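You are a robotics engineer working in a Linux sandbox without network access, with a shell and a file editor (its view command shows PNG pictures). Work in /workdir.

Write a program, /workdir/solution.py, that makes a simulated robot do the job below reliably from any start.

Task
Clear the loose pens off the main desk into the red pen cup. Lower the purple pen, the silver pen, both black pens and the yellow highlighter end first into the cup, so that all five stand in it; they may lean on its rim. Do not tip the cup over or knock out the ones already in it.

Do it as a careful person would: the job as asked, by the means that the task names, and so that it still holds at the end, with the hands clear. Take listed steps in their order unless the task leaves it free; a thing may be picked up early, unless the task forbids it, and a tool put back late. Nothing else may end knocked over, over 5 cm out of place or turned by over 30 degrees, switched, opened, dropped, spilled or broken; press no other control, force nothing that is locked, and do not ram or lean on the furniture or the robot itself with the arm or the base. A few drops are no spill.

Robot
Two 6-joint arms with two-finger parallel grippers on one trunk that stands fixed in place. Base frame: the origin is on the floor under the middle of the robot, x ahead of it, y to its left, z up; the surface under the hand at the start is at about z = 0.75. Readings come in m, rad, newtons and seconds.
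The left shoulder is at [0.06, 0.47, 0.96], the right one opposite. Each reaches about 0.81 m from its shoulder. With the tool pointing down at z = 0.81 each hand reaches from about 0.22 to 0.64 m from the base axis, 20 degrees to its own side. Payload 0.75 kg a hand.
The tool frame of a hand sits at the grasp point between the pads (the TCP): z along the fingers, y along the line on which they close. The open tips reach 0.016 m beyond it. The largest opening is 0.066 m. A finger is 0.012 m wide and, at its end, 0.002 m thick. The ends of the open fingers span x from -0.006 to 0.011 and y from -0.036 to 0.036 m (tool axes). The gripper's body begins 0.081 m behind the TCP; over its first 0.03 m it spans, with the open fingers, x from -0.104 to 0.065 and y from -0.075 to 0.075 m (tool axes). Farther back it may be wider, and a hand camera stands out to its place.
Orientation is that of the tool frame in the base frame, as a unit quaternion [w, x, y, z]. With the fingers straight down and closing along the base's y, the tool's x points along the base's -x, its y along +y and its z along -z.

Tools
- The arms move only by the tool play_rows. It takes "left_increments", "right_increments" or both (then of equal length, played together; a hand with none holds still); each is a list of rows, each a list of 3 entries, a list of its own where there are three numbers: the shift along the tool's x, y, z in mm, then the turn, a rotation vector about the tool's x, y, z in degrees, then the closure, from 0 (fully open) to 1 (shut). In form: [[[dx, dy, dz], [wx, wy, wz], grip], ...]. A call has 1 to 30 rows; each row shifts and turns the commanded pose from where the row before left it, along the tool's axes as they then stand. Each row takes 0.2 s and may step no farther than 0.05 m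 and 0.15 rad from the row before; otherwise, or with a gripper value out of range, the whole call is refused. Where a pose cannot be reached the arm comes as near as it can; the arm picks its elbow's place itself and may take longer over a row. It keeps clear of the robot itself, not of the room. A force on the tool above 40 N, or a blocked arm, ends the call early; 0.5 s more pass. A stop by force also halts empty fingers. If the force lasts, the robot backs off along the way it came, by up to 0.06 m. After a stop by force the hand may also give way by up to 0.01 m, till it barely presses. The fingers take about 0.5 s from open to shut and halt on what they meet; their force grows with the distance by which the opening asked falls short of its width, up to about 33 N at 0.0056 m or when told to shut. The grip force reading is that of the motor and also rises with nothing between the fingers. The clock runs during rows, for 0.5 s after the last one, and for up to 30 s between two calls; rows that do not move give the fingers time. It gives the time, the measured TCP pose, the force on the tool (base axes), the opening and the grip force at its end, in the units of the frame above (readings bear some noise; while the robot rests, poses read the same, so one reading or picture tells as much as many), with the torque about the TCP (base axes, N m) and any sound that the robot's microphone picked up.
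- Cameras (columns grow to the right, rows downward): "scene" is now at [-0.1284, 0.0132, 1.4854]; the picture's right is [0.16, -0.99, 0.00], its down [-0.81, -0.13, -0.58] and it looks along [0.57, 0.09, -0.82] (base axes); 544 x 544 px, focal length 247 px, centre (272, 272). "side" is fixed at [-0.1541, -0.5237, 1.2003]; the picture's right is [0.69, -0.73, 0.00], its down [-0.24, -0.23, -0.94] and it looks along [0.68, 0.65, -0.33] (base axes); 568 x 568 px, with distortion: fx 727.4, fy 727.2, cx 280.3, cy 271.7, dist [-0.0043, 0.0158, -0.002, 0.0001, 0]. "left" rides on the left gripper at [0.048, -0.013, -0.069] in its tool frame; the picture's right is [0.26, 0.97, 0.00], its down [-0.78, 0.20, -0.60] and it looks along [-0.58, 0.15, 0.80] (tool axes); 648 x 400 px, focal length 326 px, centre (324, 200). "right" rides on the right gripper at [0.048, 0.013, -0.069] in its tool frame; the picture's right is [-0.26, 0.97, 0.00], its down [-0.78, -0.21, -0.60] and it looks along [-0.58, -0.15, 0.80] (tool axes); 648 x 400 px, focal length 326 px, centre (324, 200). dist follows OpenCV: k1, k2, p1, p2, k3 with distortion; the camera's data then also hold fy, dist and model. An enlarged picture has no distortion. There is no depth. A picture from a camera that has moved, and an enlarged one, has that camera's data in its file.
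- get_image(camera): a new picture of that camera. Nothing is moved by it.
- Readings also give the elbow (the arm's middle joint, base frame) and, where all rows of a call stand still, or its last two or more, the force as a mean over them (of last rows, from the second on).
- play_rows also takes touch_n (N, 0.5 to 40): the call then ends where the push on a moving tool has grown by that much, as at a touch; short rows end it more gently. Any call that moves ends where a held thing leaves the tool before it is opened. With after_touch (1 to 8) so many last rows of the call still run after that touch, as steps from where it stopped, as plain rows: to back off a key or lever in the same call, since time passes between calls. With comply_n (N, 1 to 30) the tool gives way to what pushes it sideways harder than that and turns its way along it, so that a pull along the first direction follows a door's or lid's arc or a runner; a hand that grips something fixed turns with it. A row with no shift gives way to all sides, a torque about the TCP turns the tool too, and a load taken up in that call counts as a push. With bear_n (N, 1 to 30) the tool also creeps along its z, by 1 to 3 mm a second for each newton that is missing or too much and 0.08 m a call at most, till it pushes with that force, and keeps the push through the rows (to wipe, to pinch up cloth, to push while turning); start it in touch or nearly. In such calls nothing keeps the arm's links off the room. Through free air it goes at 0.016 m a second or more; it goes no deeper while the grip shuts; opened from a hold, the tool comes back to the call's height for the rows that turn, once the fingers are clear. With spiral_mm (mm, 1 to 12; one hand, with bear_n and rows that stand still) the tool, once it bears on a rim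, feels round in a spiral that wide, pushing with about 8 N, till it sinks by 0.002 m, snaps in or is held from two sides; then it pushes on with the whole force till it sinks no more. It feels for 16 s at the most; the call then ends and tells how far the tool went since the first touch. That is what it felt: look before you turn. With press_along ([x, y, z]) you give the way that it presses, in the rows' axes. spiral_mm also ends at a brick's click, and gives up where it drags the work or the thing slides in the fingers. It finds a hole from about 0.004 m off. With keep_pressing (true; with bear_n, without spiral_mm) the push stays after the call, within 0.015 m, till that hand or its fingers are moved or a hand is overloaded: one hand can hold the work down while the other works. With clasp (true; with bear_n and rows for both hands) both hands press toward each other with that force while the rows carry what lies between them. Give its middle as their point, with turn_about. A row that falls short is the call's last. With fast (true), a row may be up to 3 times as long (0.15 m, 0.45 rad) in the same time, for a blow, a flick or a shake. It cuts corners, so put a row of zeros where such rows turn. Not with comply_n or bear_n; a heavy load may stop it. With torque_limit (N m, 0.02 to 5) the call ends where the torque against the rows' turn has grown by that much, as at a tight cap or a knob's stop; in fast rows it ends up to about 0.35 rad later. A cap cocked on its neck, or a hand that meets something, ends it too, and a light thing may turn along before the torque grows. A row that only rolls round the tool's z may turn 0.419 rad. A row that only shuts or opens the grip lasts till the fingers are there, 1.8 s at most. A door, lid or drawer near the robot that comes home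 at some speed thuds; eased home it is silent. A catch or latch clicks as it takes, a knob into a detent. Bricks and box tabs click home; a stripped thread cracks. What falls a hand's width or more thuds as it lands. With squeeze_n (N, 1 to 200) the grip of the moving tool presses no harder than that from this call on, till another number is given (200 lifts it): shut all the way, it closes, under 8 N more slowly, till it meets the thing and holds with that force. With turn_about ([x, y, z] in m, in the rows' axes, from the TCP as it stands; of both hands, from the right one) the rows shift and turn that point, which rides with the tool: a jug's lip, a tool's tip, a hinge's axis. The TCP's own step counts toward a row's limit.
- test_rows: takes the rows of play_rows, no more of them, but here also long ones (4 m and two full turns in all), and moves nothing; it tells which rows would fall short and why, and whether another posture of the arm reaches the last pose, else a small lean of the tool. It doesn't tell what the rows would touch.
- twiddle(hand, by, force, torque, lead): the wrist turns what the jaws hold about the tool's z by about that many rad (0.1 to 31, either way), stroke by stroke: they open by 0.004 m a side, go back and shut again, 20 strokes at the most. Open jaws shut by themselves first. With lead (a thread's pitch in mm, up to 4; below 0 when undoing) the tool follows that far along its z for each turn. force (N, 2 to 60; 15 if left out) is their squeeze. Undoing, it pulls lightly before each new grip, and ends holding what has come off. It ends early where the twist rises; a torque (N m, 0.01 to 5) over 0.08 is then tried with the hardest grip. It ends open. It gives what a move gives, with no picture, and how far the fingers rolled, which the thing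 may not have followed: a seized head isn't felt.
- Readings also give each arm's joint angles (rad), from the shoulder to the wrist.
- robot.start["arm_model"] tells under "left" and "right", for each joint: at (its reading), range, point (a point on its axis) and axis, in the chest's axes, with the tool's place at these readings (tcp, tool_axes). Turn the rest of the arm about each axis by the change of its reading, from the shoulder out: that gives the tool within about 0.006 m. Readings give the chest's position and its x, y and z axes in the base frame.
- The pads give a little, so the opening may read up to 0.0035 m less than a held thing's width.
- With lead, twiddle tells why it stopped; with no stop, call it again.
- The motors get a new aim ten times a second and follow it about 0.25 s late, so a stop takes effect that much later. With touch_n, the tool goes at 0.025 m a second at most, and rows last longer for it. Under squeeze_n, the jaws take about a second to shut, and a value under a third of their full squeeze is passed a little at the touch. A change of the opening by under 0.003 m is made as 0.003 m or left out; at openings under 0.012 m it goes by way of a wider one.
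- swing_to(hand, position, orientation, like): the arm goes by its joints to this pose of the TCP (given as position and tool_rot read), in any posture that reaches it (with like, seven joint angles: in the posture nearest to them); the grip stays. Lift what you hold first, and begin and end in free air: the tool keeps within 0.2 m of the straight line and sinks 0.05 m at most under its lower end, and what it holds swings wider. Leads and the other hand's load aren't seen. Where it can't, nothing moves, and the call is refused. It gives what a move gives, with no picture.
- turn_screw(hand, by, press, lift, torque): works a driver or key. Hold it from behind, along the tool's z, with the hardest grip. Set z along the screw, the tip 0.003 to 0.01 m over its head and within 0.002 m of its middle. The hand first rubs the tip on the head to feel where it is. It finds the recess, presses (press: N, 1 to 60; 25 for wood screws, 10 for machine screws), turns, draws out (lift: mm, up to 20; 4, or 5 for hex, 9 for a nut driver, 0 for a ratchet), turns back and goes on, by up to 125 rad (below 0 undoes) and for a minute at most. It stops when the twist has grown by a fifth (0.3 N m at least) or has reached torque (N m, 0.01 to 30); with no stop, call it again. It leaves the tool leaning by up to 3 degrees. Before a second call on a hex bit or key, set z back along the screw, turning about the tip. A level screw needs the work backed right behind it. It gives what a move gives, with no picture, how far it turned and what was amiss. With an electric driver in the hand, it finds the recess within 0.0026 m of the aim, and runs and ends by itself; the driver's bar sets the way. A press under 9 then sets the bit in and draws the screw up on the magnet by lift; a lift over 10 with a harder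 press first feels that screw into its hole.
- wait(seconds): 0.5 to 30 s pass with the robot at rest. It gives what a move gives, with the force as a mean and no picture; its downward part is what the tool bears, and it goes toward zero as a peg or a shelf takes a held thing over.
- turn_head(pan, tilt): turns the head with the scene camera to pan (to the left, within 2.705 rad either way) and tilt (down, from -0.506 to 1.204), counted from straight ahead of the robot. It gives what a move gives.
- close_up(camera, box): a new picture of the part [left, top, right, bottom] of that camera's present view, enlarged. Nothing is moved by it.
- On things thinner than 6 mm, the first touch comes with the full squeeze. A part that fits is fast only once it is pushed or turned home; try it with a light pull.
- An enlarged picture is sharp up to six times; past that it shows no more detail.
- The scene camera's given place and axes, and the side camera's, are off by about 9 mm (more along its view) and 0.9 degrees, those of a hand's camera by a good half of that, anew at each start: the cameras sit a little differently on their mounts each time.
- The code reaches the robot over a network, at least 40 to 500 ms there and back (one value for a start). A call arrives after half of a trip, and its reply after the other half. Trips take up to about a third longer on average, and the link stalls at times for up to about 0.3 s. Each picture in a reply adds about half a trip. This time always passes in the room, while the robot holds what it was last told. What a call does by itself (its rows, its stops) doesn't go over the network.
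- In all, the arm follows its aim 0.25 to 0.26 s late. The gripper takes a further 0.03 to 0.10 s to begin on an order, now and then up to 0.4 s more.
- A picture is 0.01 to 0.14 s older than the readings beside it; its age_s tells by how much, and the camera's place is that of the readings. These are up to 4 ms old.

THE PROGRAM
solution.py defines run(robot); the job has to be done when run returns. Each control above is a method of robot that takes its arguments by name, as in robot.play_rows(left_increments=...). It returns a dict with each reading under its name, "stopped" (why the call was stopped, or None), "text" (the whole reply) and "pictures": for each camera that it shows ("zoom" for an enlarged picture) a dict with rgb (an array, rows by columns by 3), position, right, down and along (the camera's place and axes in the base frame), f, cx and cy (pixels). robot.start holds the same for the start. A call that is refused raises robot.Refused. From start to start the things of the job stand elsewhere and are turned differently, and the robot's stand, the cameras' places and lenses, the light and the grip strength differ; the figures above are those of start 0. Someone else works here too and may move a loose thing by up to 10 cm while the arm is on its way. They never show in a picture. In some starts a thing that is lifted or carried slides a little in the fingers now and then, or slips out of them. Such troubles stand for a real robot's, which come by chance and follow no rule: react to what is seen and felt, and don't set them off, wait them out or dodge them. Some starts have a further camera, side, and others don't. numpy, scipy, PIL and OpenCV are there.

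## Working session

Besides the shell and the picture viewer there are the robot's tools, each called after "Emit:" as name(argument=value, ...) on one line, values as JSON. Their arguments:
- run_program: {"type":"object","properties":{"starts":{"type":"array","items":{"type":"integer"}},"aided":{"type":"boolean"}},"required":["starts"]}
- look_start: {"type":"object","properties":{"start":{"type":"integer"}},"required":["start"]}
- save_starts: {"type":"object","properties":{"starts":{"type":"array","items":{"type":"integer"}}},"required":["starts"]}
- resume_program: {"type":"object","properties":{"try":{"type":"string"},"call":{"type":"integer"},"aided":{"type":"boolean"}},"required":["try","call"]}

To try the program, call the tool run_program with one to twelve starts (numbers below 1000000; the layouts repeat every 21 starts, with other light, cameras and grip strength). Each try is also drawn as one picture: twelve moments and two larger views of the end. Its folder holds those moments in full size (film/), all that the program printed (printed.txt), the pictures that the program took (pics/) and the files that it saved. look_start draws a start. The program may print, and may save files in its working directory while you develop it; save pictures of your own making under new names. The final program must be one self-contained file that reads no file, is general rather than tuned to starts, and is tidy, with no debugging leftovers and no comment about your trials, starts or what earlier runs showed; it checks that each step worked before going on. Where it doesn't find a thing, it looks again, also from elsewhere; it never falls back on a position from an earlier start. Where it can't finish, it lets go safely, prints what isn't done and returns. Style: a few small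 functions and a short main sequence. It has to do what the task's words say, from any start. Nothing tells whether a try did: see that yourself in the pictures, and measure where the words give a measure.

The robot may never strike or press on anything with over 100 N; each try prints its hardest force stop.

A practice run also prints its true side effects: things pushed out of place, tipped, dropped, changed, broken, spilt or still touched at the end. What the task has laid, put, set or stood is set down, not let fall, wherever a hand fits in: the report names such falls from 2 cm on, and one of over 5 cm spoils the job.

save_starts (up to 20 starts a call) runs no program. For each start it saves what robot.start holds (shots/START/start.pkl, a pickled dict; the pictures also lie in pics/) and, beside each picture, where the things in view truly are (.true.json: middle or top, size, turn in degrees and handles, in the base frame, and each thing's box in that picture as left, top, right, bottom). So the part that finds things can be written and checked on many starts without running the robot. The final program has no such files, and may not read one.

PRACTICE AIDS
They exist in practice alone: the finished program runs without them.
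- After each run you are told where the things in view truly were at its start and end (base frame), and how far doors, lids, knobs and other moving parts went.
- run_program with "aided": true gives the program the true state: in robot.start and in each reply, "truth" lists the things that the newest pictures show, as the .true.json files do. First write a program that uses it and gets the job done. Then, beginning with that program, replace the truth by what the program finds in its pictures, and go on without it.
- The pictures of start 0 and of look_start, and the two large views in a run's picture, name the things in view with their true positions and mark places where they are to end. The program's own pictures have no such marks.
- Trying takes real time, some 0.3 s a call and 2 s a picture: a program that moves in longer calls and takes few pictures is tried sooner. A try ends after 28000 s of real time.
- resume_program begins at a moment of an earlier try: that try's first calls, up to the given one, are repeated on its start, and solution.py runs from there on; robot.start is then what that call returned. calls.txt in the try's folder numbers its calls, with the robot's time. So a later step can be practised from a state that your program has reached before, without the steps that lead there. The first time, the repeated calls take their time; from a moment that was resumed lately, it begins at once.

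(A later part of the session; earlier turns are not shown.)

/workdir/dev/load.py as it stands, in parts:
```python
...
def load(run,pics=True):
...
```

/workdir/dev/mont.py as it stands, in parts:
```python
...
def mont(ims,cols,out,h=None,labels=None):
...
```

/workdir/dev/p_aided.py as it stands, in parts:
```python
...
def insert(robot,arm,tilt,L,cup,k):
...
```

```bash
cd /workdir; cat dev/p_aided.py; cat dev/logger.py dev/load.py dev/geo.py dev/tags.py dev/moves.py dev/mont.py
```

```text
np.set_printoptions(precision=4,suppress=True,linewidth=200)
DBG=open('dbg.txt','w')
def dbg(*a): print(*a,file=DBG,flush=True)
PAD=np.array([0.004,0,0.0125])
STUB=0.025
def project(pic,P):
    d=np.asarray(P)-pic['position']; z=d@pic['along']
    return np.stack([pic['cx']+pic['f']*(d@pic['right'])/z,pic['cy']+pic['f']*(d@pic['down'])/z],-1)
def zoom(robot,P,size,cam='scene'):
    pic=robot.start['pictures'][cam]
    u,v=project(pic,P); half=pic['f']*size/2/((P-pic['position'])@pic['along'])
    n=pic['rgb'].shape[0]; half=min(half,n/2); u=np.clip(u,half,n-half); v=np.clip(v,half,n-half)
    return robot.close_up(camera=cam,box=[int(u-half),int(v-half),int(u+half),int(v+half)])
def hand_points(opening):
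    g=opening/2; pts=[]
    for s in (-1,1):
        for x0,x1,y,z in ((-0.006,0.011,0.002,0.016),(-0.013,0.018,0.011,-0.01),(-0.02,0.025,0.02,-0.035),(-0.025,0.04,0.03,-0.06)):
            pts+=[(x0,s*(g+y),z),(x1,s*(g+y),z)]
    pts+=[(x,y,-0.081) for x in (-0.04,-0.02,0,0.02,0.04) for y in np.linspace(-0.075,0.075,7)]
    pts+=[(0.065,y,z) for y in (-0.025,0.025) for z in (-0.06,-0.085)]
    pts+=[(x,y,z) for y in (-0.03,0.03) for x,z in ((-0.07,-0.085),(-0.104,-0.085),(-0.12,-0.12))]
    return np.array(pts)
def cup_clearance(P,cup,filled):
    r=np.hypot(*(P[:,:2]-cup[:2]).T)
    def cyl(r,R,top): 
        a,b=r-R,P[:,2]-top
        return np.where((a>0)&(b>0),np.hypot(a,b),np.maximum(a,b))
    c=cyl(r,CUP_RADIUS,DESK+CUP_HEIGHT)
    if filled: c=np.minimum(c,np.maximum(cyl(np.hypot(*(P[:,:2]-cup[:2]-[0.01,0]).T),0.05,DESK+0.135),DESK+CUP_HEIGHT-P[:,2]))
    return c.min()
def grasp_rot(d,tilt,roll):
    z=-UP*np.cos(tilt)+d*np.sin(tilt); y=np.cross(d,-UP)
    return turn(d*roll)@np.column_stack([np.cross(y,z),y,z])
def plan_grasp(a,b,cup,filled):
    best=None; pts=hand_points(0.026)
    for hand in SHOULDER:
      for near,far in ((a,b),(b,a)):
        d=unit(far-near); g=near+d*STUB
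        for tilt in (15,20,25,30,35):
          for roll in (0,-8,8,-16,16,-24,24):
            R=grasp_rot(d,np.radians(tilt),np.radians(roll)); p=g-R@PAD
            qs=[[q for q in inverse(hand,p+o,R) if abs(q[3])<2.0] for o in (-0.015*UP,-0.1*R[:,2],0.02*heading(np.arctan2(*(p-SHOULDER[hand])[1::-1])))]
            if not all(qs): continue
            cl=min(cup_clearance(p+o+pts@R.T,cup,filled) for o in (0*UP,-0.03*R[:,2],-0.07*R[:,2]))
            cost=abs(tilt-20)*0.1+abs(roll)*0.15+max(0,0.03-cl)*300+np.linalg.norm(p-SHOULDER[hand])*10
            if best is None or cost<best[0]: best=(cost,hand,near,far,tilt,roll,cl,qs[1][0])
    return best
def park_posture(hand):
    return inverse(hand,SHOULDER[hand]+[0.24,0,0.07],grasp_rot(heading(0),0,0))[0]
def axis_of(t):
    y=np.radians(t['yaw']); return np.array([np.cos(y),np.sin(y),0])
def tpens(r): return [t for t in r['truth'] if t['name'] in('pen','highlighter')]
def tcup(r): return np.array([t['centre'] for t in r['truth'] if t['name']=='pen cup'][0])
def st(arm,tag,target=None):
    dbg(f"  {tag:8s} p={arm.pos} {'' if target is None else ((arm.pos-target)*1000).round(1)} q={arm.joints.round(2)} gap={arm.gap} f={arm.force}")
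def pic(robot,cam,tag):
    robot.note={'tag':tag}; r=robot.get_image(camera=cam); robot.note={}; return r
def zm(robot,P,size,tag,cam='scene'):
    robot.note={'tag':tag}; r=zoom(robot,P,size,cam); robot.note={}; return r
def glide(arm,q1):
    n=int(np.abs(q1-arm.joints).max()/0.11)+1
    arm.follow([arm.joints+(q1-arm.joints)*k/n for k in range(1,n+1)])
def pick(robot,arms,t,cup,filled):
    L=t['size'][0]; c=np.array(t['centre']); d=axis_of(t)
    cost,hand,near,far,tilt,roll,cl,q=plan_grasp(c-d*L/2,c+d*L/2,cup,filled)
    dbg('plan',hand,near,far,tilt,roll,round(cl,3)); arm=arms[hand]
    d=unit(far-near); R=grasp_rot(d,np.radians(tilt),np.radians(roll)); p=near+d*STUB-R@PAD
    high=p-0.1*R[:,2]; high[2]=0.98
    arm.closure=1-(t['size'][2]+0.017)/MAX_OPENING
    qh=nearest_posture(hand,high,R,q)
    if qh is None: high=p-0.2*R[:,2]; qh=nearest_posture(hand,high,R,q)
    arm.swing(qh); st(arm,'high',high)
    def same(r):
        if not any(np.linalg.norm(np.array(u['centre'])-c)<0.008 for u in tpens(r)): raise Trouble('moved')
    try:
        for back in (0.1,0.045,0.018):
            arm.move(p-back*R[:,2],R); st(arm,'hover',p-back*R[:,2]); same(pic(robot,hand,f'hover{back}'))
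        goal=p.copy()
        for k in range(4):
            goal=goal-UP*(0.008 if k else 0.004)
            arm.move(goal,R,step=0.006,relax=False); st(arm,'touch',goal)
            if arm.pos[2]-goal[2]>0.005: break
        same(pic(robot,hand,'touch'))
        arm.grip(0); st(arm,'shut'); pic(robot,hand,'shut')
        if arm.gap<0.004: raise Trouble('missed')
    except Trouble:
        arm.grip(0.026); arm.move(arm.pos-0.1*R[:,2]+0.03*UP); arm.move(high); raise
    arm.move(arm.pos+0.04*UP-0.02*R[:,2],step=0.012); st(arm,'lift'); pic(robot,hand,'lift')
    arm.move(high); st(arm,'high'); pic(robot,hand,'high')
    return arm,np.radians(tilt),L
def insert(robot,arm,tilt,L,cup,k):
    hand=arm.hand; sg=1 if hand=='left' else -1
    dt=np.array([-np.cos(tilt),0,np.sin(tilt)]); tipt=PAD+dt*(L-STUB)
    lean=np.radians(15); dp=-np.sin(lean)*heading(0)-np.cos(lean)*UP
    best=None
    for az in range(-80,1,10):
        u=heading(np.radians(az*sg)); n=unit(u-dp*(u@dp))
        nt=np.array([np.sin(tilt),0,np.cos(tilt)])
        R=np.column_stack([dp,n,np.cross(dp,n)])@np.column_stack([dt,nt,np.cross(dt,nt)]).T
        foot=np.array([cup[0]-0.012,cup[1],DESK+CUP_FLOOR])
        for q in inverse(hand,foot-dp*0.15-R@tipt,R):
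            path=[q]
            for s in (0.1,0.05,0,-0.015):
                path.append(nearest_posture(hand,foot-dp*s-R@tipt,R,path[-1]))
                if path[-1] is None: break
            else:
                path=np.array(path)
                cost=np.abs(np.diff(path,axis=0))[:,3].sum()+3*max(0,0.45-np.abs(path[:,4]).min())+abs(az+55)*0.02+0.05*np.abs(q-arm.joints).sum()+3*max(0,np.abs(path[:,5]).max()-2.7)
                if best is None or cost<best[0]: best=(cost,az,R,q)
    cost,az,R,q=best; dbg('insert az',az,round(cost,2),q.round(2))
    u=heading(np.radians(az*sg))
    look=foot-dp*0.15-R@tipt-u*0.12; ql=nearest_posture(hand,look,R,q)
    if ql is None or np.abs(ql-q).max()>1.5: ql=q
    arm.swing(ql); st(arm,'look',look); pic(robot,hand,'look'); zm(robot,cup+[0,0.04*sg,0.12],0.36,'look')
    glide(arm,q); st(arm,'above'); pic(robot,hand,'above'); r=zm(robot,cup+[0,0,0.11],0.34,'above')
    off=np.zeros(3)
    def tip_true(r):
        t=max(tpens(r),key=lambda t:t['centre'][2]); dbg('    truth',{k:t[k] for k in('centre','yaw','tilt','foot_top_z','size')},'exp',arm.pos+arm.rot@(tipt-dt*L/2),arm.rot@dt)
        return np.array(t['centre'])-(arm.pos+arm.rot@(tipt-dt*L/2))
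    off=tip_true(r); cup=tcup(r); foot=np.array([cup[0]-0.012,cup[1],DESK+CUP_FLOOR])
    p=foot-R@tipt-off
    arm.move(p-dp*0.1,R); st(arm,'mouth',p-dp*0.1); pic(robot,hand,'mouth'); tip_true(zm(robot,cup+[0,0,0.09],0.3,'mouth'))
    arm.move(p-dp*0.03,R,step=0.012); st(arm,'in',p-dp*0.03); tip_true(pic(robot,hand,'in'))
    arm.move(p+dp*0.004,R,step=0.008,relax=False); st(arm,'down',p+dp*0.004); pic(robot,hand,'down'); tip_true(zm(robot,cup+[0,0,0.04],0.24,'down'))
    arm.follow([arm.joints]); arm.grip(0.026)
    arm.move(arm.pos-0.07*R[:,2]+0.02*UP,step=0.012); st(arm,'out')
    arm.move(arm.pos-0.04*R[:,2]+0.08*UP); r=pic(robot,hand,'after')
def run(robot):
    arms={h:Arm(robot,h) for h in SHOULDER}
    for h in arms: arms[h].swing(park_posture(h))
    for attempt in range(9):
        r=zm(robot,np.array([0.5,-0.03,0.76]),0.85,'survey'); cup=tcup(r)
        zm(robot,cup+[0,0,0.03],0.2,'cup')
        for t in tpens(r):
            if t['centre'][2]>0.77: dbg('  in cup',(np.array(t['centre'])-cup).round(3),t['yaw'],t['tilt'],t['foot_top_z'])
        loose=[t for t in tpens(r) if 0.74<t['centre'][2]<0.77]
        if not loose: break
        t=min(loose,key=lambda t:(t['name']=='highlighter',-t['centre'][1]))
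        try:
            arm,tilt,L=pick(robot,arms,t,cup,len(loose)<5)
            insert(robot,arm,tilt,L,cup,0)
        except Trouble as e:
            dbg('TROUBLE',e)
        for h,a in arms.items():
            if np.abs(a.joints-park_posture(h)).max()>0.2:
                if a.pos[2]<0.95: a.move(a.pos+UP*(0.97-a.pos[2]))
                a.swing(park_posture(h))
class Logged:
    def __init__(s,robot):
        s._r=robot; s.start=robot.start; s.Refused=robot.Refused; s.log=[]; s.note={}
        s._add('start',{},robot.start)
    def _add(s,name,kw,r):
        q={k:v for k,v in r.items() if k!='pictures'}
        q['pictures']={c:{k:v for k,v in p.items() if k!='rgb'} for c,p in r.get('pictures',{}).items()}
        s.log.append((name,kw,q,dict(s.note)))
    def __getattr__(s,name):
        f=getattr(s._r,name)
        def g(**kw):
            r=f(**kw); s._add(name,kw,r)
            if 'truth' in r and r.get('pictures'): s.truth=r['truth']
            return r
        return g
    def dump(s):
        import pickle
        pickle.dump(s.log,open('log.pkl','wb'))
_run=run
def run(robot):
    r=Logged(robot)
    try: _run(r)
    finally: r.dump()
import pickle,glob,json,os,cv2,numpy as np
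def load(run,pics=True):
    log=pickle.load(open(run+'/log.pkl','rb'))
    files=sorted(f for f in glob.glob(run+'/pics/*.png') if not os.path.basename(f).startswith('000'))
    k=0
    for i,(name,kw,r,note) in enumerate(log):
        for c,p in r['pictures'].items():
            if i==0: p['file']=f'{run}/pics/000_{c}.png'
            else: p['file']=files[k] if k<len(files) else None; k+=1
            if pics and p['file']: p['rgb']=cv2.imread(p['file'])[:,:,::-1].copy()
    return log
import numpy as np
def proj(pic,P):
    d=np.asarray(P)-pic['position']; z=d@pic['along']
    return np.stack([pic['cx']+pic['f']*(d@pic['right'])/z,pic['cy']+pic['f']*(d@pic['down'])/z],-1)
def ends(t):
    y=np.radians(t['yaw']); d=np.array([np.cos(y),np.sin(y),0]); c=np.array(t['centre'],float)
    return np.array([c-d*t['size'][0]/2,c+d*t['size'][0]/2])
import sys; sys.path.insert(0,'/workdir/dev')
from load import *; from mont import mont
run,cols,h,*sel=sys.argv[1:]
log=load(run,False); ims=[];lab=[]; k=0
pics=[(n.get('tag',''),c,p['file']) for name,kw,r,n in log[1:] for c,p in r['pictures'].items()]
if not sel:
    print([(i,t,c) for i,(t,c,f) in enumerate(pics)]); sys.exit()
idx=[]
for s in sel:
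    if s[0].isdigit():
        a,_,b=s.partition('-'); idx+=list(range(int(a),int(b or a)+1))
    else:
        t,_,c=s.partition(':'); idx+=[i for i,p in enumerate(pics) if p[0]==t and (not c or (p[1]=='zoom')==(c=='z'))]
mont([pics[i][2] for i in idx],int(cols),'v/a.png',int(h),[f'{i} {pics[i][0]}' for i in idx])
import sys; sys.path.insert(0,'/workdir/dev')
from load import *
log=load(sys.argv[1],False); last={}; k=-1
for i,(name,kw,r,n) in enumerate(log):
    if r['pictures'] and i: k+=1
    if r.get('stopped'): print(i,name,'STOP',r['stopped'][:90],r.get('t'))
    if r['pictures']:
        for t in r.get('truth',[]):
            if 'centre' in t and t['name'] not in('pen','monitor lead'):
                c=np.array(t['centre'])
                if t['name'] in last and np.linalg.norm(c-last[t['name']])>0.0025 and c[2]<0.8: print(i,'pic',k,n.get('tag'),t['name'],last[t['name']],'->',c,t.get('yaw'))
                last[t['name']]=c
import sys,cv2,numpy as np
def mont(ims,cols,out,h=None,labels=None):
    ims=[cv2.imread(i) if isinstance(i,str) else i for i in ims]
    if h: ims=[cv2.resize(i,(int(i.shape[1]*h/i.shape[0]),h),interpolation=cv2.INTER_AREA) for i in ims]
    H=max(i.shape[0] for i in ims); W=max(i.shape[1] for i in ims)
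    rows=-(-len(ims)//cols)
    o=np.zeros((rows*H,cols*W,3),np.uint8)
    for k,i in enumerate(ims):
        r,c=divmod(k,cols); o[r*H:r*H+i.shape[0],c*W:c*W+i.shape[1]]=i
        if labels: cv2.putText(o,str(labels[k]),(c*W+4,r*H+14),0,0.5,(0,255,0),1)
    cv2.imwrite(out,o)
if __name__=='__main__':
    out,cols,h,*f=sys.argv[1:]
    mont(f,int(cols),out,int(h) or None,[x.split('/')[-1][:-4] for x in f])
```

```bash
cd /workdir; python3 dev/tags.py runs/007_start0 4 300; python3 dev/tags.py runs/007_start0 4 330 0-19; ls runs/007_start0 runs/008_start19/pics
```

```text
[(0, 'survey', 'zoom'), (1, 'cup', 'zoom'), (2, 'hover0.1', 'left'), (3, 'hover0.045', 'left'), (4, 'hover0.018', 'left'), (5, 'touch', 'left'), (6, 'shut', 'left'), (7, 'lift', 'left'), (8, 'high', 'left'), (9, 'look', 'left'), (10, 'look', 'zoom'), (11, 'above', 'left'), (12, 'above', 'zoom'), (13, 'mouth', 'left'), (14, 'mouth', 'zoom'), (15, 'in', 'left'), (16, 'down', 'left'), (17, 'down', 'zoom'), (18, 'after', 'left'), (19, 'survey', 'zoom'), (20, 'cup', 'zoom'), (21, 'hover0.1', 'left'), (22, 'hover0.045', 'left'), (23, 'hover0.018', 'left'), (24, 'touch', 'left'), (25, 'shut', 'left'), (26, 'lift', 'left'), (27, 'high', 'left'), (28, 'look', 'left'), (29, 'look', 'zoom'), (30, 'above', 'left'), (31, 'above', 'zoom'), (32, 'mouth', 'left'), (33, 'mouth', 'zoom'), (34, 'in', 'left'), (35, 'down', 'left'), (36, 'down', 'zoom'), (37, 'after', 'left'), (38, 'survey', 'zoom'), (39, 'cup', 'zoom'), (40, 'hover0.1', 'right'), (41, 'hover0.045', 'right'), (42, 'hover0.018', 'right'), (43, 'touch', 'right'), (44, 'shut', 'right'), (45, 'lift', 'right'), (46, 'high', 'right'), (47, 'look', 'right'), (48, 'look', 'zoom'), (49, 'above', 'right'), (50, 'above', 'zoom'), (51, 'mouth', 'right'), (52, 'mouth',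 'zoom'), (53, 'in', 'right'), (54, 'down', 'right'), (55, 'down', 'zoom'), (56, 'after', 'right'), (57, 'survey', 'zoom'), (58, 'cup', 'zoom'), (59, 'hover0.1', 'right'), (60, 'hover0.045', 'right'), (61, 'hover0.018', 'right'), (62, 'survey', 'zoom'), (63, 'cup', 'zoom'), (64, 'hover0.1', 'right'), (65, 'hover0.045', 'right'), (66, 'hover0.018', 'right'), (67, 'touch', 'right'), (68, 'shut', 'right'), (69, 'lift', 'right'), (70, 'high', 'right'), (71, 'look', 'right'), (72, 'look', 'zoom'), (73, 'above', 'right'), (74, 'above', 'zoom'), (75, 'mouth', 'right'), (76, 'mouth', 'zoom'), (77, 'in', 'right'), (78, 'down', 'right'), (79, 'down', 'zoom'), (80, 'after', 'right'), (81, 'survey', 'zoom'), (82, 'cup', 'zoom'), (83, 'hover0.1', 'right'), (84, 'hover0.045', 'right'), (85, 'hover0.018', 'right'), (86, 'touch', 'right'), (87, 'shut', 'right'), (88, 'lift', 'right'), (89, 'high', 'right')]
runs/007_start0:
calls.txt
dbg.txt
film
film.png
log.pkl
pics
printed.txt
solution.py

runs/008_start19/pics:
000_left.json
000_left.png
000_right.json
000_right.png
000_scene.json
000_scene.png
000_side.json
000_side.png
004_scene.json
004_scene.png
005_zoom.json
005_zoom.png
006_zoom.json
006_zoom.png
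010_zoom.json
010_zoom.png
013_zoom.json
013_zoom.png
017_zoom.json
017_zoom.png
```

View /workdir/v/a.png

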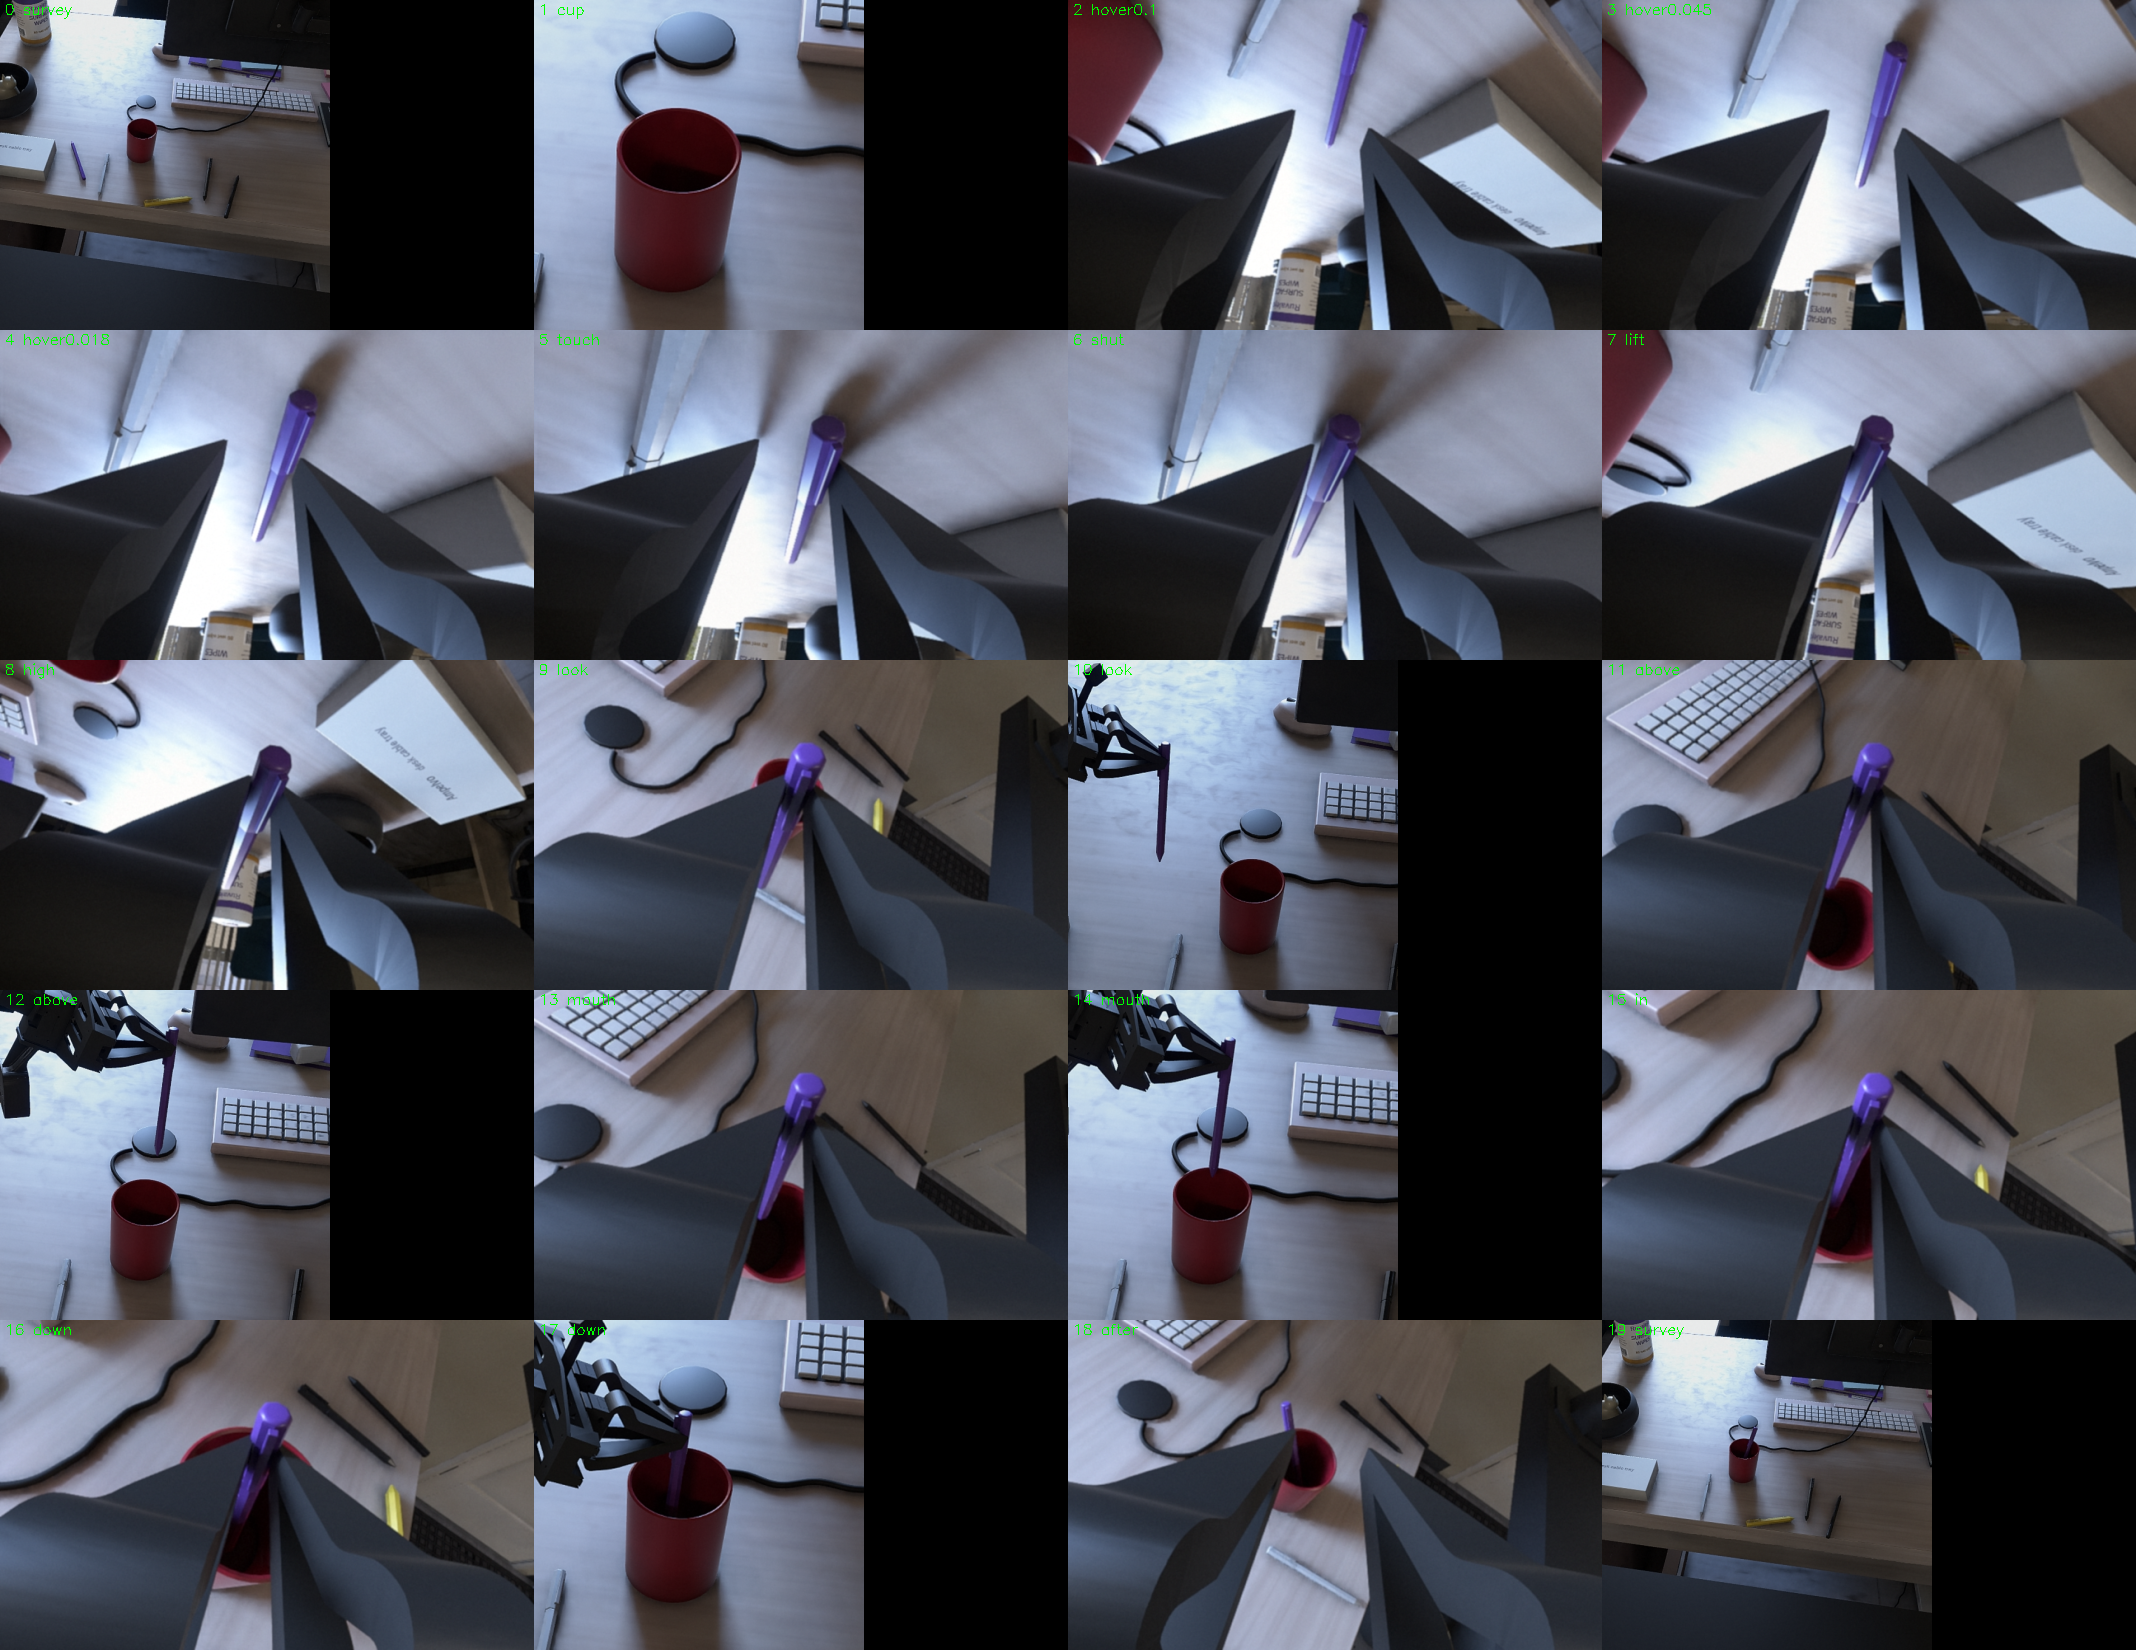

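```bash
cd /workdir; ls shots/0 shots/0/* | head -30; python3 - <<'E'
import pickle,sys,cv2,numpy as np
sys.path.insert(0,'dev')
from mont import mont
ims=[]
for s in (0,1,2):
    d=pickle.load(open(f'shots/{s}/start.pkl','rb'))
    for c in('left','right'): ims.append(d['pictures'][c]['rgb'][:,:,::-1].copy())
mont(ims,2,'v/a.png',330)
print({k:(v if k!='rgb' else v.shape) for k,v in d['pictures']['left'].items()})
E
cat runs/007_start0/dbg.txt | grep -E "truth|plan|insert|TROU|in cup" | cut -c1-230 | head -40
```

```text
shots/0/start.pkl

shots/0:
pics
start.pkl

shots/0/pics:
000_left.json
000_left.png
000_left.true.json
000_right.json
000_right.png
000_right.true.json
000_scene.json
000_scene.png
000_scene.true.json
000_side.json
000_side.png
000_side.true.json
{'position': array([0.286 , 0.6985, 1.0828]), 'right': array([-0.2564,  0.9664, -0.0159]), 'down': array([0.7931, 0.2198, 0.5681]), 'along': array([ 0.5526,  0.1331, -0.8228]), 'f': 325.8, 'cx': 324.0, 'cy': 200.0, 'age_s': 0.025, 'rgb': (400, 648, 3)}
plan left [0.4271 0.1553 0.755 ] [0.5529 0.2167 0.755 ] 20 0 0.058
insert az -70 0.98 [0.48 0.8  0.88 1.11 0.88 2.06]
    truth {'centre': [0.586, 0.019, 0.951], 'yaw': -5.0, 'tilt': 91, 'foot_top_z': [0.881, 1.021], 'size': [0.14, 0.011, 0.009]} exp [0.587  0.0275 0.967 ] [-0.2566  0.006  -0.9665]
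    truth {'centre': [0.574, 0.027, 0.914], 'yaw': -6.0, 'tilt': 91, 'foot_top_z': [0.844, 0.984], 'size': [0.14, 0.011, 0.009]} exp [0.5767 0.0352 0.9313] [-0.2537  0.0055 -0.9673]
    truth {'centre': [0.551, 0.029, 0.849], 'yaw': -8.0, 'tilt': 91, 'foot_top_z': [0.779, 0.919], 'size': [0.14, 0.011, 0.009]} exp [0.5571 0.0356 0.8674] [-0.2554  0.0016 -0.9668]
    truth {'centre': [0.545, 0.03, 0.824], 'yaw': -12.0, 'tilt': 90, 'foot_top_z': [0.754, 0.894], 'size': [0.14, 0.011, 0.009]} exp [0.5525 0.0356 0.8426] [-0.2478 -0.0074 -0.9688]
  in cup [ 0.009 -0.007  0.019] -23.0 73 [0.753, 0.876]
plan left [0.38  0.11  0.755] [0.52  0.11  0.755] 20 0 0.046
insert az -70 1.0 [0.48 0.8  0.88 1.11 0.88 2.06]
    truth {'centre': [0.584, 0.02, 0.95], 'yaw': 174.0, 'tilt': 82, 'foot_top_z': [0.879, 1.02], 'size': [0.14, 0.011, 0.009]} exp [0.5859 0.0266 0.9652] [-0.2587  0.0075 -0.9659]
    truth {'centre': [0.573, 0.025, 0.914], 'yaw': 173.0, 'tilt': 82, 'foot_top_z': [0.844, 0.985], 'size': [0.14, 0.011, 0.009]} exp [0.5766 0.0317 0.9314] [-0.2546  0.0028 -0.967 ]
    truth {'centre': [0.551, 0.028, 0.845], 'yaw': 171.0, 'tilt': 81, 'foot_top_z': [0.775, 0.915], 'size': [0.14, 0.011, 0.009]} exp [0.5575 0.0329 0.8636] [-0.2604  0.0035 -0.9655]
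    truth {'centre': [0.546, 0.028, 0.824], 'yaw': 170.0, 'tilt': 81, 'foot_top_z': [0.754, 0.894], 'size': [0.14, 0.011, 0.009]} exp [0.5537 0.0326 0.8421] [-0.2486 -0.0101 -0.9686]
  in cup [ 0.007 -0.012  0.02 ] -25.0 74 [0.753, 0.877]
  in cup [ 0.012 -0.001  0.019] 156.0 56 [0.754, 0.875]
plan right [ 0.4084 -0.1467  0.755 ] [ 0.5476 -0.1613  0.755 ] 20 0 0.094
insert az -70 1.08 [0.55 0.96 0.58 0.98 0.88 2.27]
    truth {'centre': [0.591, 0.023, 0.972], 'yaw': 179.0, 'tilt': 86, 'foot_top_z': [0.902, 1.042], 'size': [0.14, 0.011, 0.009]} exp [0.588  0.0247 0.968 ] [-0.2515 -0.0057 -0.9678]
    truth {'centre': [0.576, 0.023, 0.915], 'yaw': 179.0, 'tilt': 86, 'foot_top_z': [0.845, 0.985], 'size': [0.14, 0.011, 0.009]} exp [0.5724 0.0243 0.9119] [-0.258  -0.0071 -0.9661]
    truth {'centre': [0.558, 0.025, 0.851], 'yaw': 177.0, 'tilt': 86, 'foot_top_z': [0.781, 0.92], 'size': [0.14, 0.011, 0.009]} exp [0.5541 0.0263 0.8475] [-0.2568 -0.0026 -0.9665]
    truth {'centre': [0.553, 0.025, 0.823], 'yaw': 180.0, 'tilt': 86, 'foot_top_z': [0.754, 0.893], 'size': [0.14, 0.011, 0.009]} exp [0.5488 0.0273 0.8207] [-0.2544  0.0077 -0.9671]
  in cup [ 0.008 -0.013  0.021] -17.0 76 [0.753, 0.879]
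  in cup [0.015 0.004 0.021] 150.0 58 [0.754, 0.877]
  in cup [0.005 0.004 0.027] -177.0 82 [0.753, 0.89]
plan right [ 0.3674 -0.1969  0.755 ] [ 0.5026 -0.2331  0.755 ] 20 0 0.161
TROUBLE stopped in row 6 (right hand): the force on the tool passed its limit at 40 N (the readings are from after the stop); the commanded pose is now the measured one
  in cup [ 0.008 -0.013  0.021] -17.0 76 [0.753, 0.879]
  in cup [0.015 0.004 0.021] 150.0 58 [0.754, 0.877]
  in cup [0.005 0.004 0.027] -177.0 82 [0.753, 0.89]
plan right [ 0.3674 -0.1969  0.755 ] [ 0.5026 -0.2331  0.755 ] 20 0 0.161
insert az -60 1.09 [0.59 0.88 0.71 0.84 0.71 2.42]
    truth {'centre': [0.6, 0.02, 0.974], 'yaw': 2.0, 'tilt': 84, 'foot_top_z': [0.904, 1.043], 'size': [0.14, 0.011, 0.009]} exp [0.5975 0.0217 0.9722] [-0.2536 -0.0046 -0.9673]
    truth {'centre': [0.593, 0.02, 0.947], 'yaw': -12.0, 'tilt': 87, 'foot_top_z': [0.877, 1.017], 'size': [0.14, 0.011, 0.009]} exp [0.5894 0.0217 0.9455] [-0.2192  0.0305 -0.9752]
    truth {'centre': [0.574, 0.031, 0.847], 'yaw': -67.0, 'tilt': 97, 'foot_top_z': [0.777, 0.917], 'size': [0.14, 0.011, 0.009]} exp [0.5637 0.023  0.8451] [-0.2588 -0.0062 -0.9659]
    truth {'centre': [0.574, 0.031, 0.837], 'yaw': -73.0, 'tilt': 98, 'foot_top_z': [0.767, 0.906], 'size': [0.14, 0.011, 0.009]} exp [0.5634 0.0235 0.8352] [-0.2478  0.0295 -0.9684]
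  in cup [ 0.    -0.019  0.022] -36.0 63 [0.753, 0.881]
  in cup [ 0.006 -0.005  0.023] 94.0 62 [0.754, 0.882]
  in cup [0.009 0.016 0.022] -172.0 74 [0.753, 0.881]
plan right [ 0.5645 -0.0985  0.755 ] [0.5815 0.0405 0.755 ] 35 0 0.019
```

View /workdir/v/a.png

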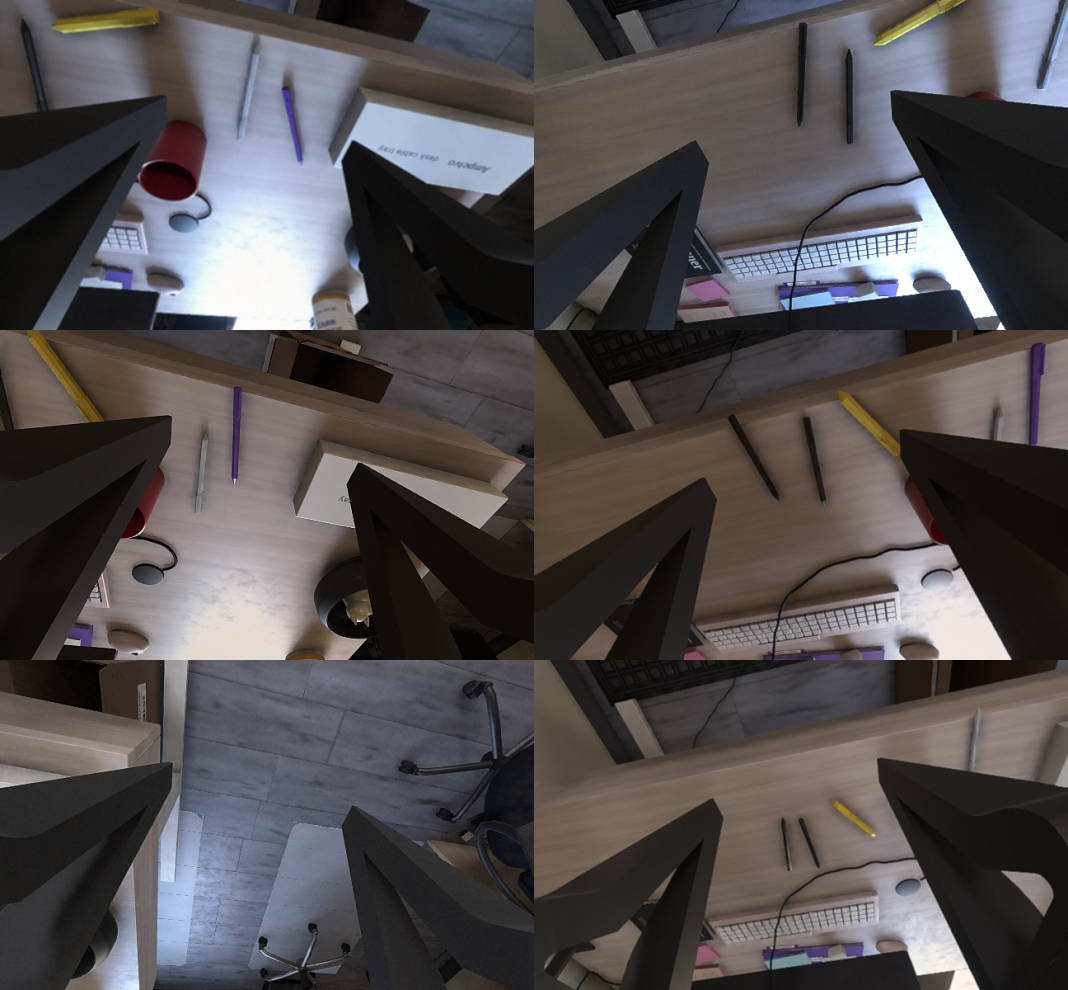

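```bash
cd /workdir; python3 - <<'E'
import sys; sys.path.insert(0,'dev')
from load import *
import glob
for run in sorted(glob.glob('runs/*')):
    try: log=load(run,False)
    except Exception as e: print(run,'nolog'); continue
    for i,(name,kw,r,n) in enumerate(log):
        if 'bear_n' in kw:
            print(run,i,{k:(v if 'incr' not in k else (len(v),v[0])) for k,v in kw.items()}); print('   ',r['text'][:420].replace('\n',' | '))
E
tail -60 solution.py | head -45
```

```text
runs/003_start0 nolog
runs/004_start0 nolog
runs/005_start0 20 {'left_increments': (9, [[0.0, 0.0, 0.0], [0.0, 0.0, 0.0], 0.5]), 'bear_n': 2, 'press_along': [0.3420201433256687, 0.0, 0.9396926207859084]}
    t: 26.6 | left_position: [0.5992, 0.1313, 0.7791] | left_tool_rot: [0.171, -0.001, 0.985, -0.001] | left_ft_force: [0.7, 0.4, 8.2] | left_mean force: [-2.53, 1.91, 6.81] | left_moment: [-0.39, 0.55, -0.14] | left_finger_gap: 0.033 | left_grasp_force: 0.1 | left_joint angles: [0.621, 1.077, 0.0, 0.773, -0.23, 1.021, 0.717] | left_elbow: [0.298, 0.3, 1.0499] | right_position: [0.2792, -0.4497, 0.9954] | right_tool_rot: [-0.01, 0.002, 1.0, -
    arm.move(p+dp*0.004,R,step=0.008,relax=False); st(arm,'down',p+dp*0.004); pic(robot,hand,'down'); tip_true(zm(robot,cup+[0,0,0.04],0.24,'down'))
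    arm.follow([arm.joints]); arm.grip(0.026)
    arm.move(arm.pos-0.07*R[:,2]+0.02*UP,step=0.012); st(arm,'out')
    arm.move(arm.pos-0.04*R[:,2]+0.08*UP); r=pic(robot,hand,'after')
def run(robot):
    arms={h:Arm(robot,h) for h in SHOULDER}
    for h in arms: arms[h].swing(park_posture(h))
    for attempt in range(9):
        r=zm(robot,np.array([0.5,-0.03,0.76]),0.85,'survey'); cup=tcup(r)
        zm(robot,cup+[0,0,0.03],0.2,'cup')
        for t in tpens(r):
            if t['centre'][2]>0.77: dbg('  in cup',(np.array(t['centre'])-cup).round(3),t['yaw'],t['tilt'],t['foot_top_z'])
        loose=[t for t in tpens(r) if 0.74<t['centre'][2]<0.77]
        if not loose: break
        t=min(loose,key=lambda t:(t['name']=='highlighter',-t['centre'][1]))
        try:
            arm,tilt,L=pick(robot,arms,t,cup,len(loose)<5)
            insert(robot,arm,tilt,L,cup,0)
        except Trouble as e:
            dbg('TROUBLE',e)
        for h,a in arms.items():
            if np.abs(a.joints-park_posture(h)).max()>0.2:
                if a.pos[2]<0.95: a.move(a.pos+UP*(0.97-a.pos[2]))
                a.swing(park_posture(h))
def run(robot):
    arms={h:Arm(robot,h) for h in SHOULDER}
    for h in arms: arms[h].swing(park_posture(h))
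    robot.turn_head(pan=0,tilt=0.85); r=robot.get_image(camera='scene'); robot.start['pictures']['scene']=r['pictures']['scene']
    cam=r['pictures']['scene']['position']
    zm(robot,np.array([0.52,0.17,0.755]),0.55,'survey');zm(robot,np.array([0.52,-0.2,0.755]),0.55,'survey')
    a=arms['left']; p=np.array([0.45,0.05,0.95]); z=unit([0.1,-1,0]); v=unit(p-z*0.06-cam); v=unit(v-z*(v@z))
    a.closure=1-0.026/0.066
    for R in (np.column_stack([v,np.cross(z,v),z]),np.column_stack([np.cross(v,z),v,z]),np.column_stack([-v,np.cross(z,-v),z])):
        q=nearest_posture('left',p,R,a.joints)
        if q is None: dbg('no'); continue
        a.swing(q); a.follow([q]); zm(robot,p-z*0.07,0.26,'shape')
    a.swing(park_posture('left'))
class Logged:
    def __init__(s,robot):
        s._r=robot; s.start=robot.start; s.Refused=robot.Refused; s.log=[]; s.note={}
        s._add('start',{},robot.start)
    def _add(s,name,kw,r):
        q={k:v for k,v in r.items() if k!='pictures'}
        q['pictures']={c:{k:v for k,v in p.items() if k!='rgb'} for c,p in r.get('pictures',{}).items()}
        s.log.append((name,kw,q,dict(s.note)))
```

```bash
cd /workdir; python3 - <<'E'
import sys; sys.path.insert(0,'dev')
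from load import *
np.set_printoptions(precision=4,suppress=True,linewidth=200)
log=load('runs/005_start0',False)
for i in range(15,min(26,len(log))):
    name,kw,r,n=log[i]
    print(i,name,{k:(v if 'incr' not in k else (len(v),np.round(np.sum([x[0] for x in v],0),1),v[-1][2])) for k,v in kw.items()}, r.get('t'),r.get('left_position'),r.get('left_ft_force'),r.get('stopped'))
print(log[20][2]['text']); print(log[20][2].keys())
E
python3 - <<'E'
import json,numpy as np
np.set_printoptions(precision=3,suppress=True,linewidth=200)
for s in range(21):
    T={}
    for c in('scene','left','right'):
        for t in json.load(open(f'/workdir/shots/{s}/pics/000_{c}.true.json')):
            T[(t['name'],tuple(t.get('centre',t.get('top',[0]))))]=t
    if s==0:
        for k,t in T.items(): print({a:b for a,b in t.items() if a!='box'})
    print(s,len([k for k in T if k[0] in('pen','highlighter')]),end='; ')
E
```

```text
15 play_rows {'left_increments': (1, array([1.4, 0. , 3.8]), 0.5)} 18.3 [0.6045, 0.1254, 0.7779] [-9.4, 6.6, 18.4] None
16 play_rows {'left_increments': (1, array([1.4, 0. , 3.8]), 0.5)} 19.4 [0.6053, 0.1245, 0.7781] [-15.8, 11.4, 20.8] None
17 close_up {'camera': 'side', 'box': [269, 280, 349, 360]} None None None None
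18 play_rows {'left_increments': (6, array([-25.3,   0. , -69.5]), 0.5)} 22.1 [0.592, 0.1379, 0.7902] [6.2, -3.8, -7.6] None
19 play_rows {'left_increments': (4, array([12. ,  0. , 32.9]), 0.5)} 23.9 [0.5985, 0.132, 0.788] [4.9, -4.2, 4.9] None
20 play_rows {'left_increments': (9, array([0., 0., 0.]), 0.5), 'bear_n': 2, 'press_along': [0.3420201433256687, 0.0, 0.9396926207859084]} 26.6 [0.5992, 0.1313, 0.7791] [0.7, 0.4, 8.2] None
21 close_up {'camera': 'side', 'box': [269, 280, 349, 360]} None None None None
22 play_rows {'left_increments': (3, array([0., 0., 0.]), 0.5)} 28.7 [0.5992, 0.1312, 0.7791] [0.5, -0.3, 9.3] None
23 play_rows {'left_increments': (3, array([0., 0., 0.]), 1)} 30.4 [0.5993, 0.1312, 0.7791] [-4.9, 4.1, 8.1] None
24 swing_to {'hand': 'left', 'position': [0.6, 0.13, 0.849], 'orientation': [0.17364817766693036, 0.0, 0.9848077530122081, 0.0], 'like': [0.6245492567474881, 0.9910600250142441, 0.0, 0.70496783856693, -0.21920599862751325, 1.1672797880941155, 0.6826043058119237]} 31.7 [0.593, 0.1366, 0.81] [-2.1, 2.5, -8.2] None
25 play_rows {'left_increments': (5, array([17.1,  0. , 47. ]), 0.5)} 33.6 [0.5983, 0.1316, 0.7922] [-6.6, 4.7, 3.8] None
t: 26.6
left_position: [0.5992, 0.1313, 0.7791]
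left_tool_rot: [0.171, -0.001, 0.985, -0.001]
left_ft_force: [0.7, 0.4, 8.2]
left_mean force: [-2.53, 1.91, 6.81]
left_moment: [-0.39, 0.55, -0.14]
left_finger_gap: 0.033
left_grasp_force: 0.1
left_joint angles: [0.621, 1.077, 0.0, 0.773, -0.23, 1.021, 0.717]
left_elbow: [0.298, 0.3, 1.0499]
right_position: [0.2792, -0.4497, 0.9954]
right_tool_rot: [-0.01, 0.002, 1.0, -0.003]
right_ft_force: [5.4, 0.5, -0.6]
right_mean force: [4.8, 0.99, -0.52]
right_moment: [0.05, 0.1, -0.04]
right_finger_gap: 0.066
right_grasp_force: 0.2
right_joint angles: [0.094, -0.424, 0.0, 2.206, -0.002, 1.381, 0.098]
right_elbow: [-0.0089, -0.4769, 1.2582]
left joints allow a turn about the tool's z of: [3.665, -2.269]
chest position: [-0.0002, 0.0, 0.96]
chest axes: [[1.0, 0.0, 0.0002], [0.0, 1.0, 0.0], [-0.0002, 0.0, 1.0]]
head pan, tilt: [0.166, 0.956]
dict_keys(['stopped', 'text', 't', 'left_position', 'left_tool_rot', 'left_ft_force', 'left_mean force', 'left_moment', 'left_finger_gap', 'left_grasp_force', 'left_joint angles', 'left_elbow', 'right_position', 'right_tool_rot', 'right_ft_force', 'right_mean force', 'right_moment', 'right_finger_gap', 'right_grasp_force', 'right_joint angles', 'right_elbow', "left joints allow a turn about the tool's z of", 'chest position', 'chest axes', 'head pan, tilt', 'truth', 'pictures'])Traceback (most recent call last):
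  File "<stdin>", line 7, in <module>
TypeError: string indices must be integers, not 'str'
```

```bash
cd /workdir; python3 - <<'E'
import sys; sys.path.insert(0,'dev')
from load import *; from geo import *; from mont import mont
ims=[]
for run in('runs/007_start0','runs/007_start3'):
    log=load(run)
    for name,kw,r,n in log:
        if n.get('tag') in('hover0.1','shut'):
            ims.append(list(r['pictures'].values())[0]['rgb'][:300,174:474,::-1].copy())
mont(ims,7,'v/a.png')
import json
print(json.load(open('shots/0/pics/000_scene.true.json')).keys())
E
```

```text
dict_keys(['time_s', 'things'])
```

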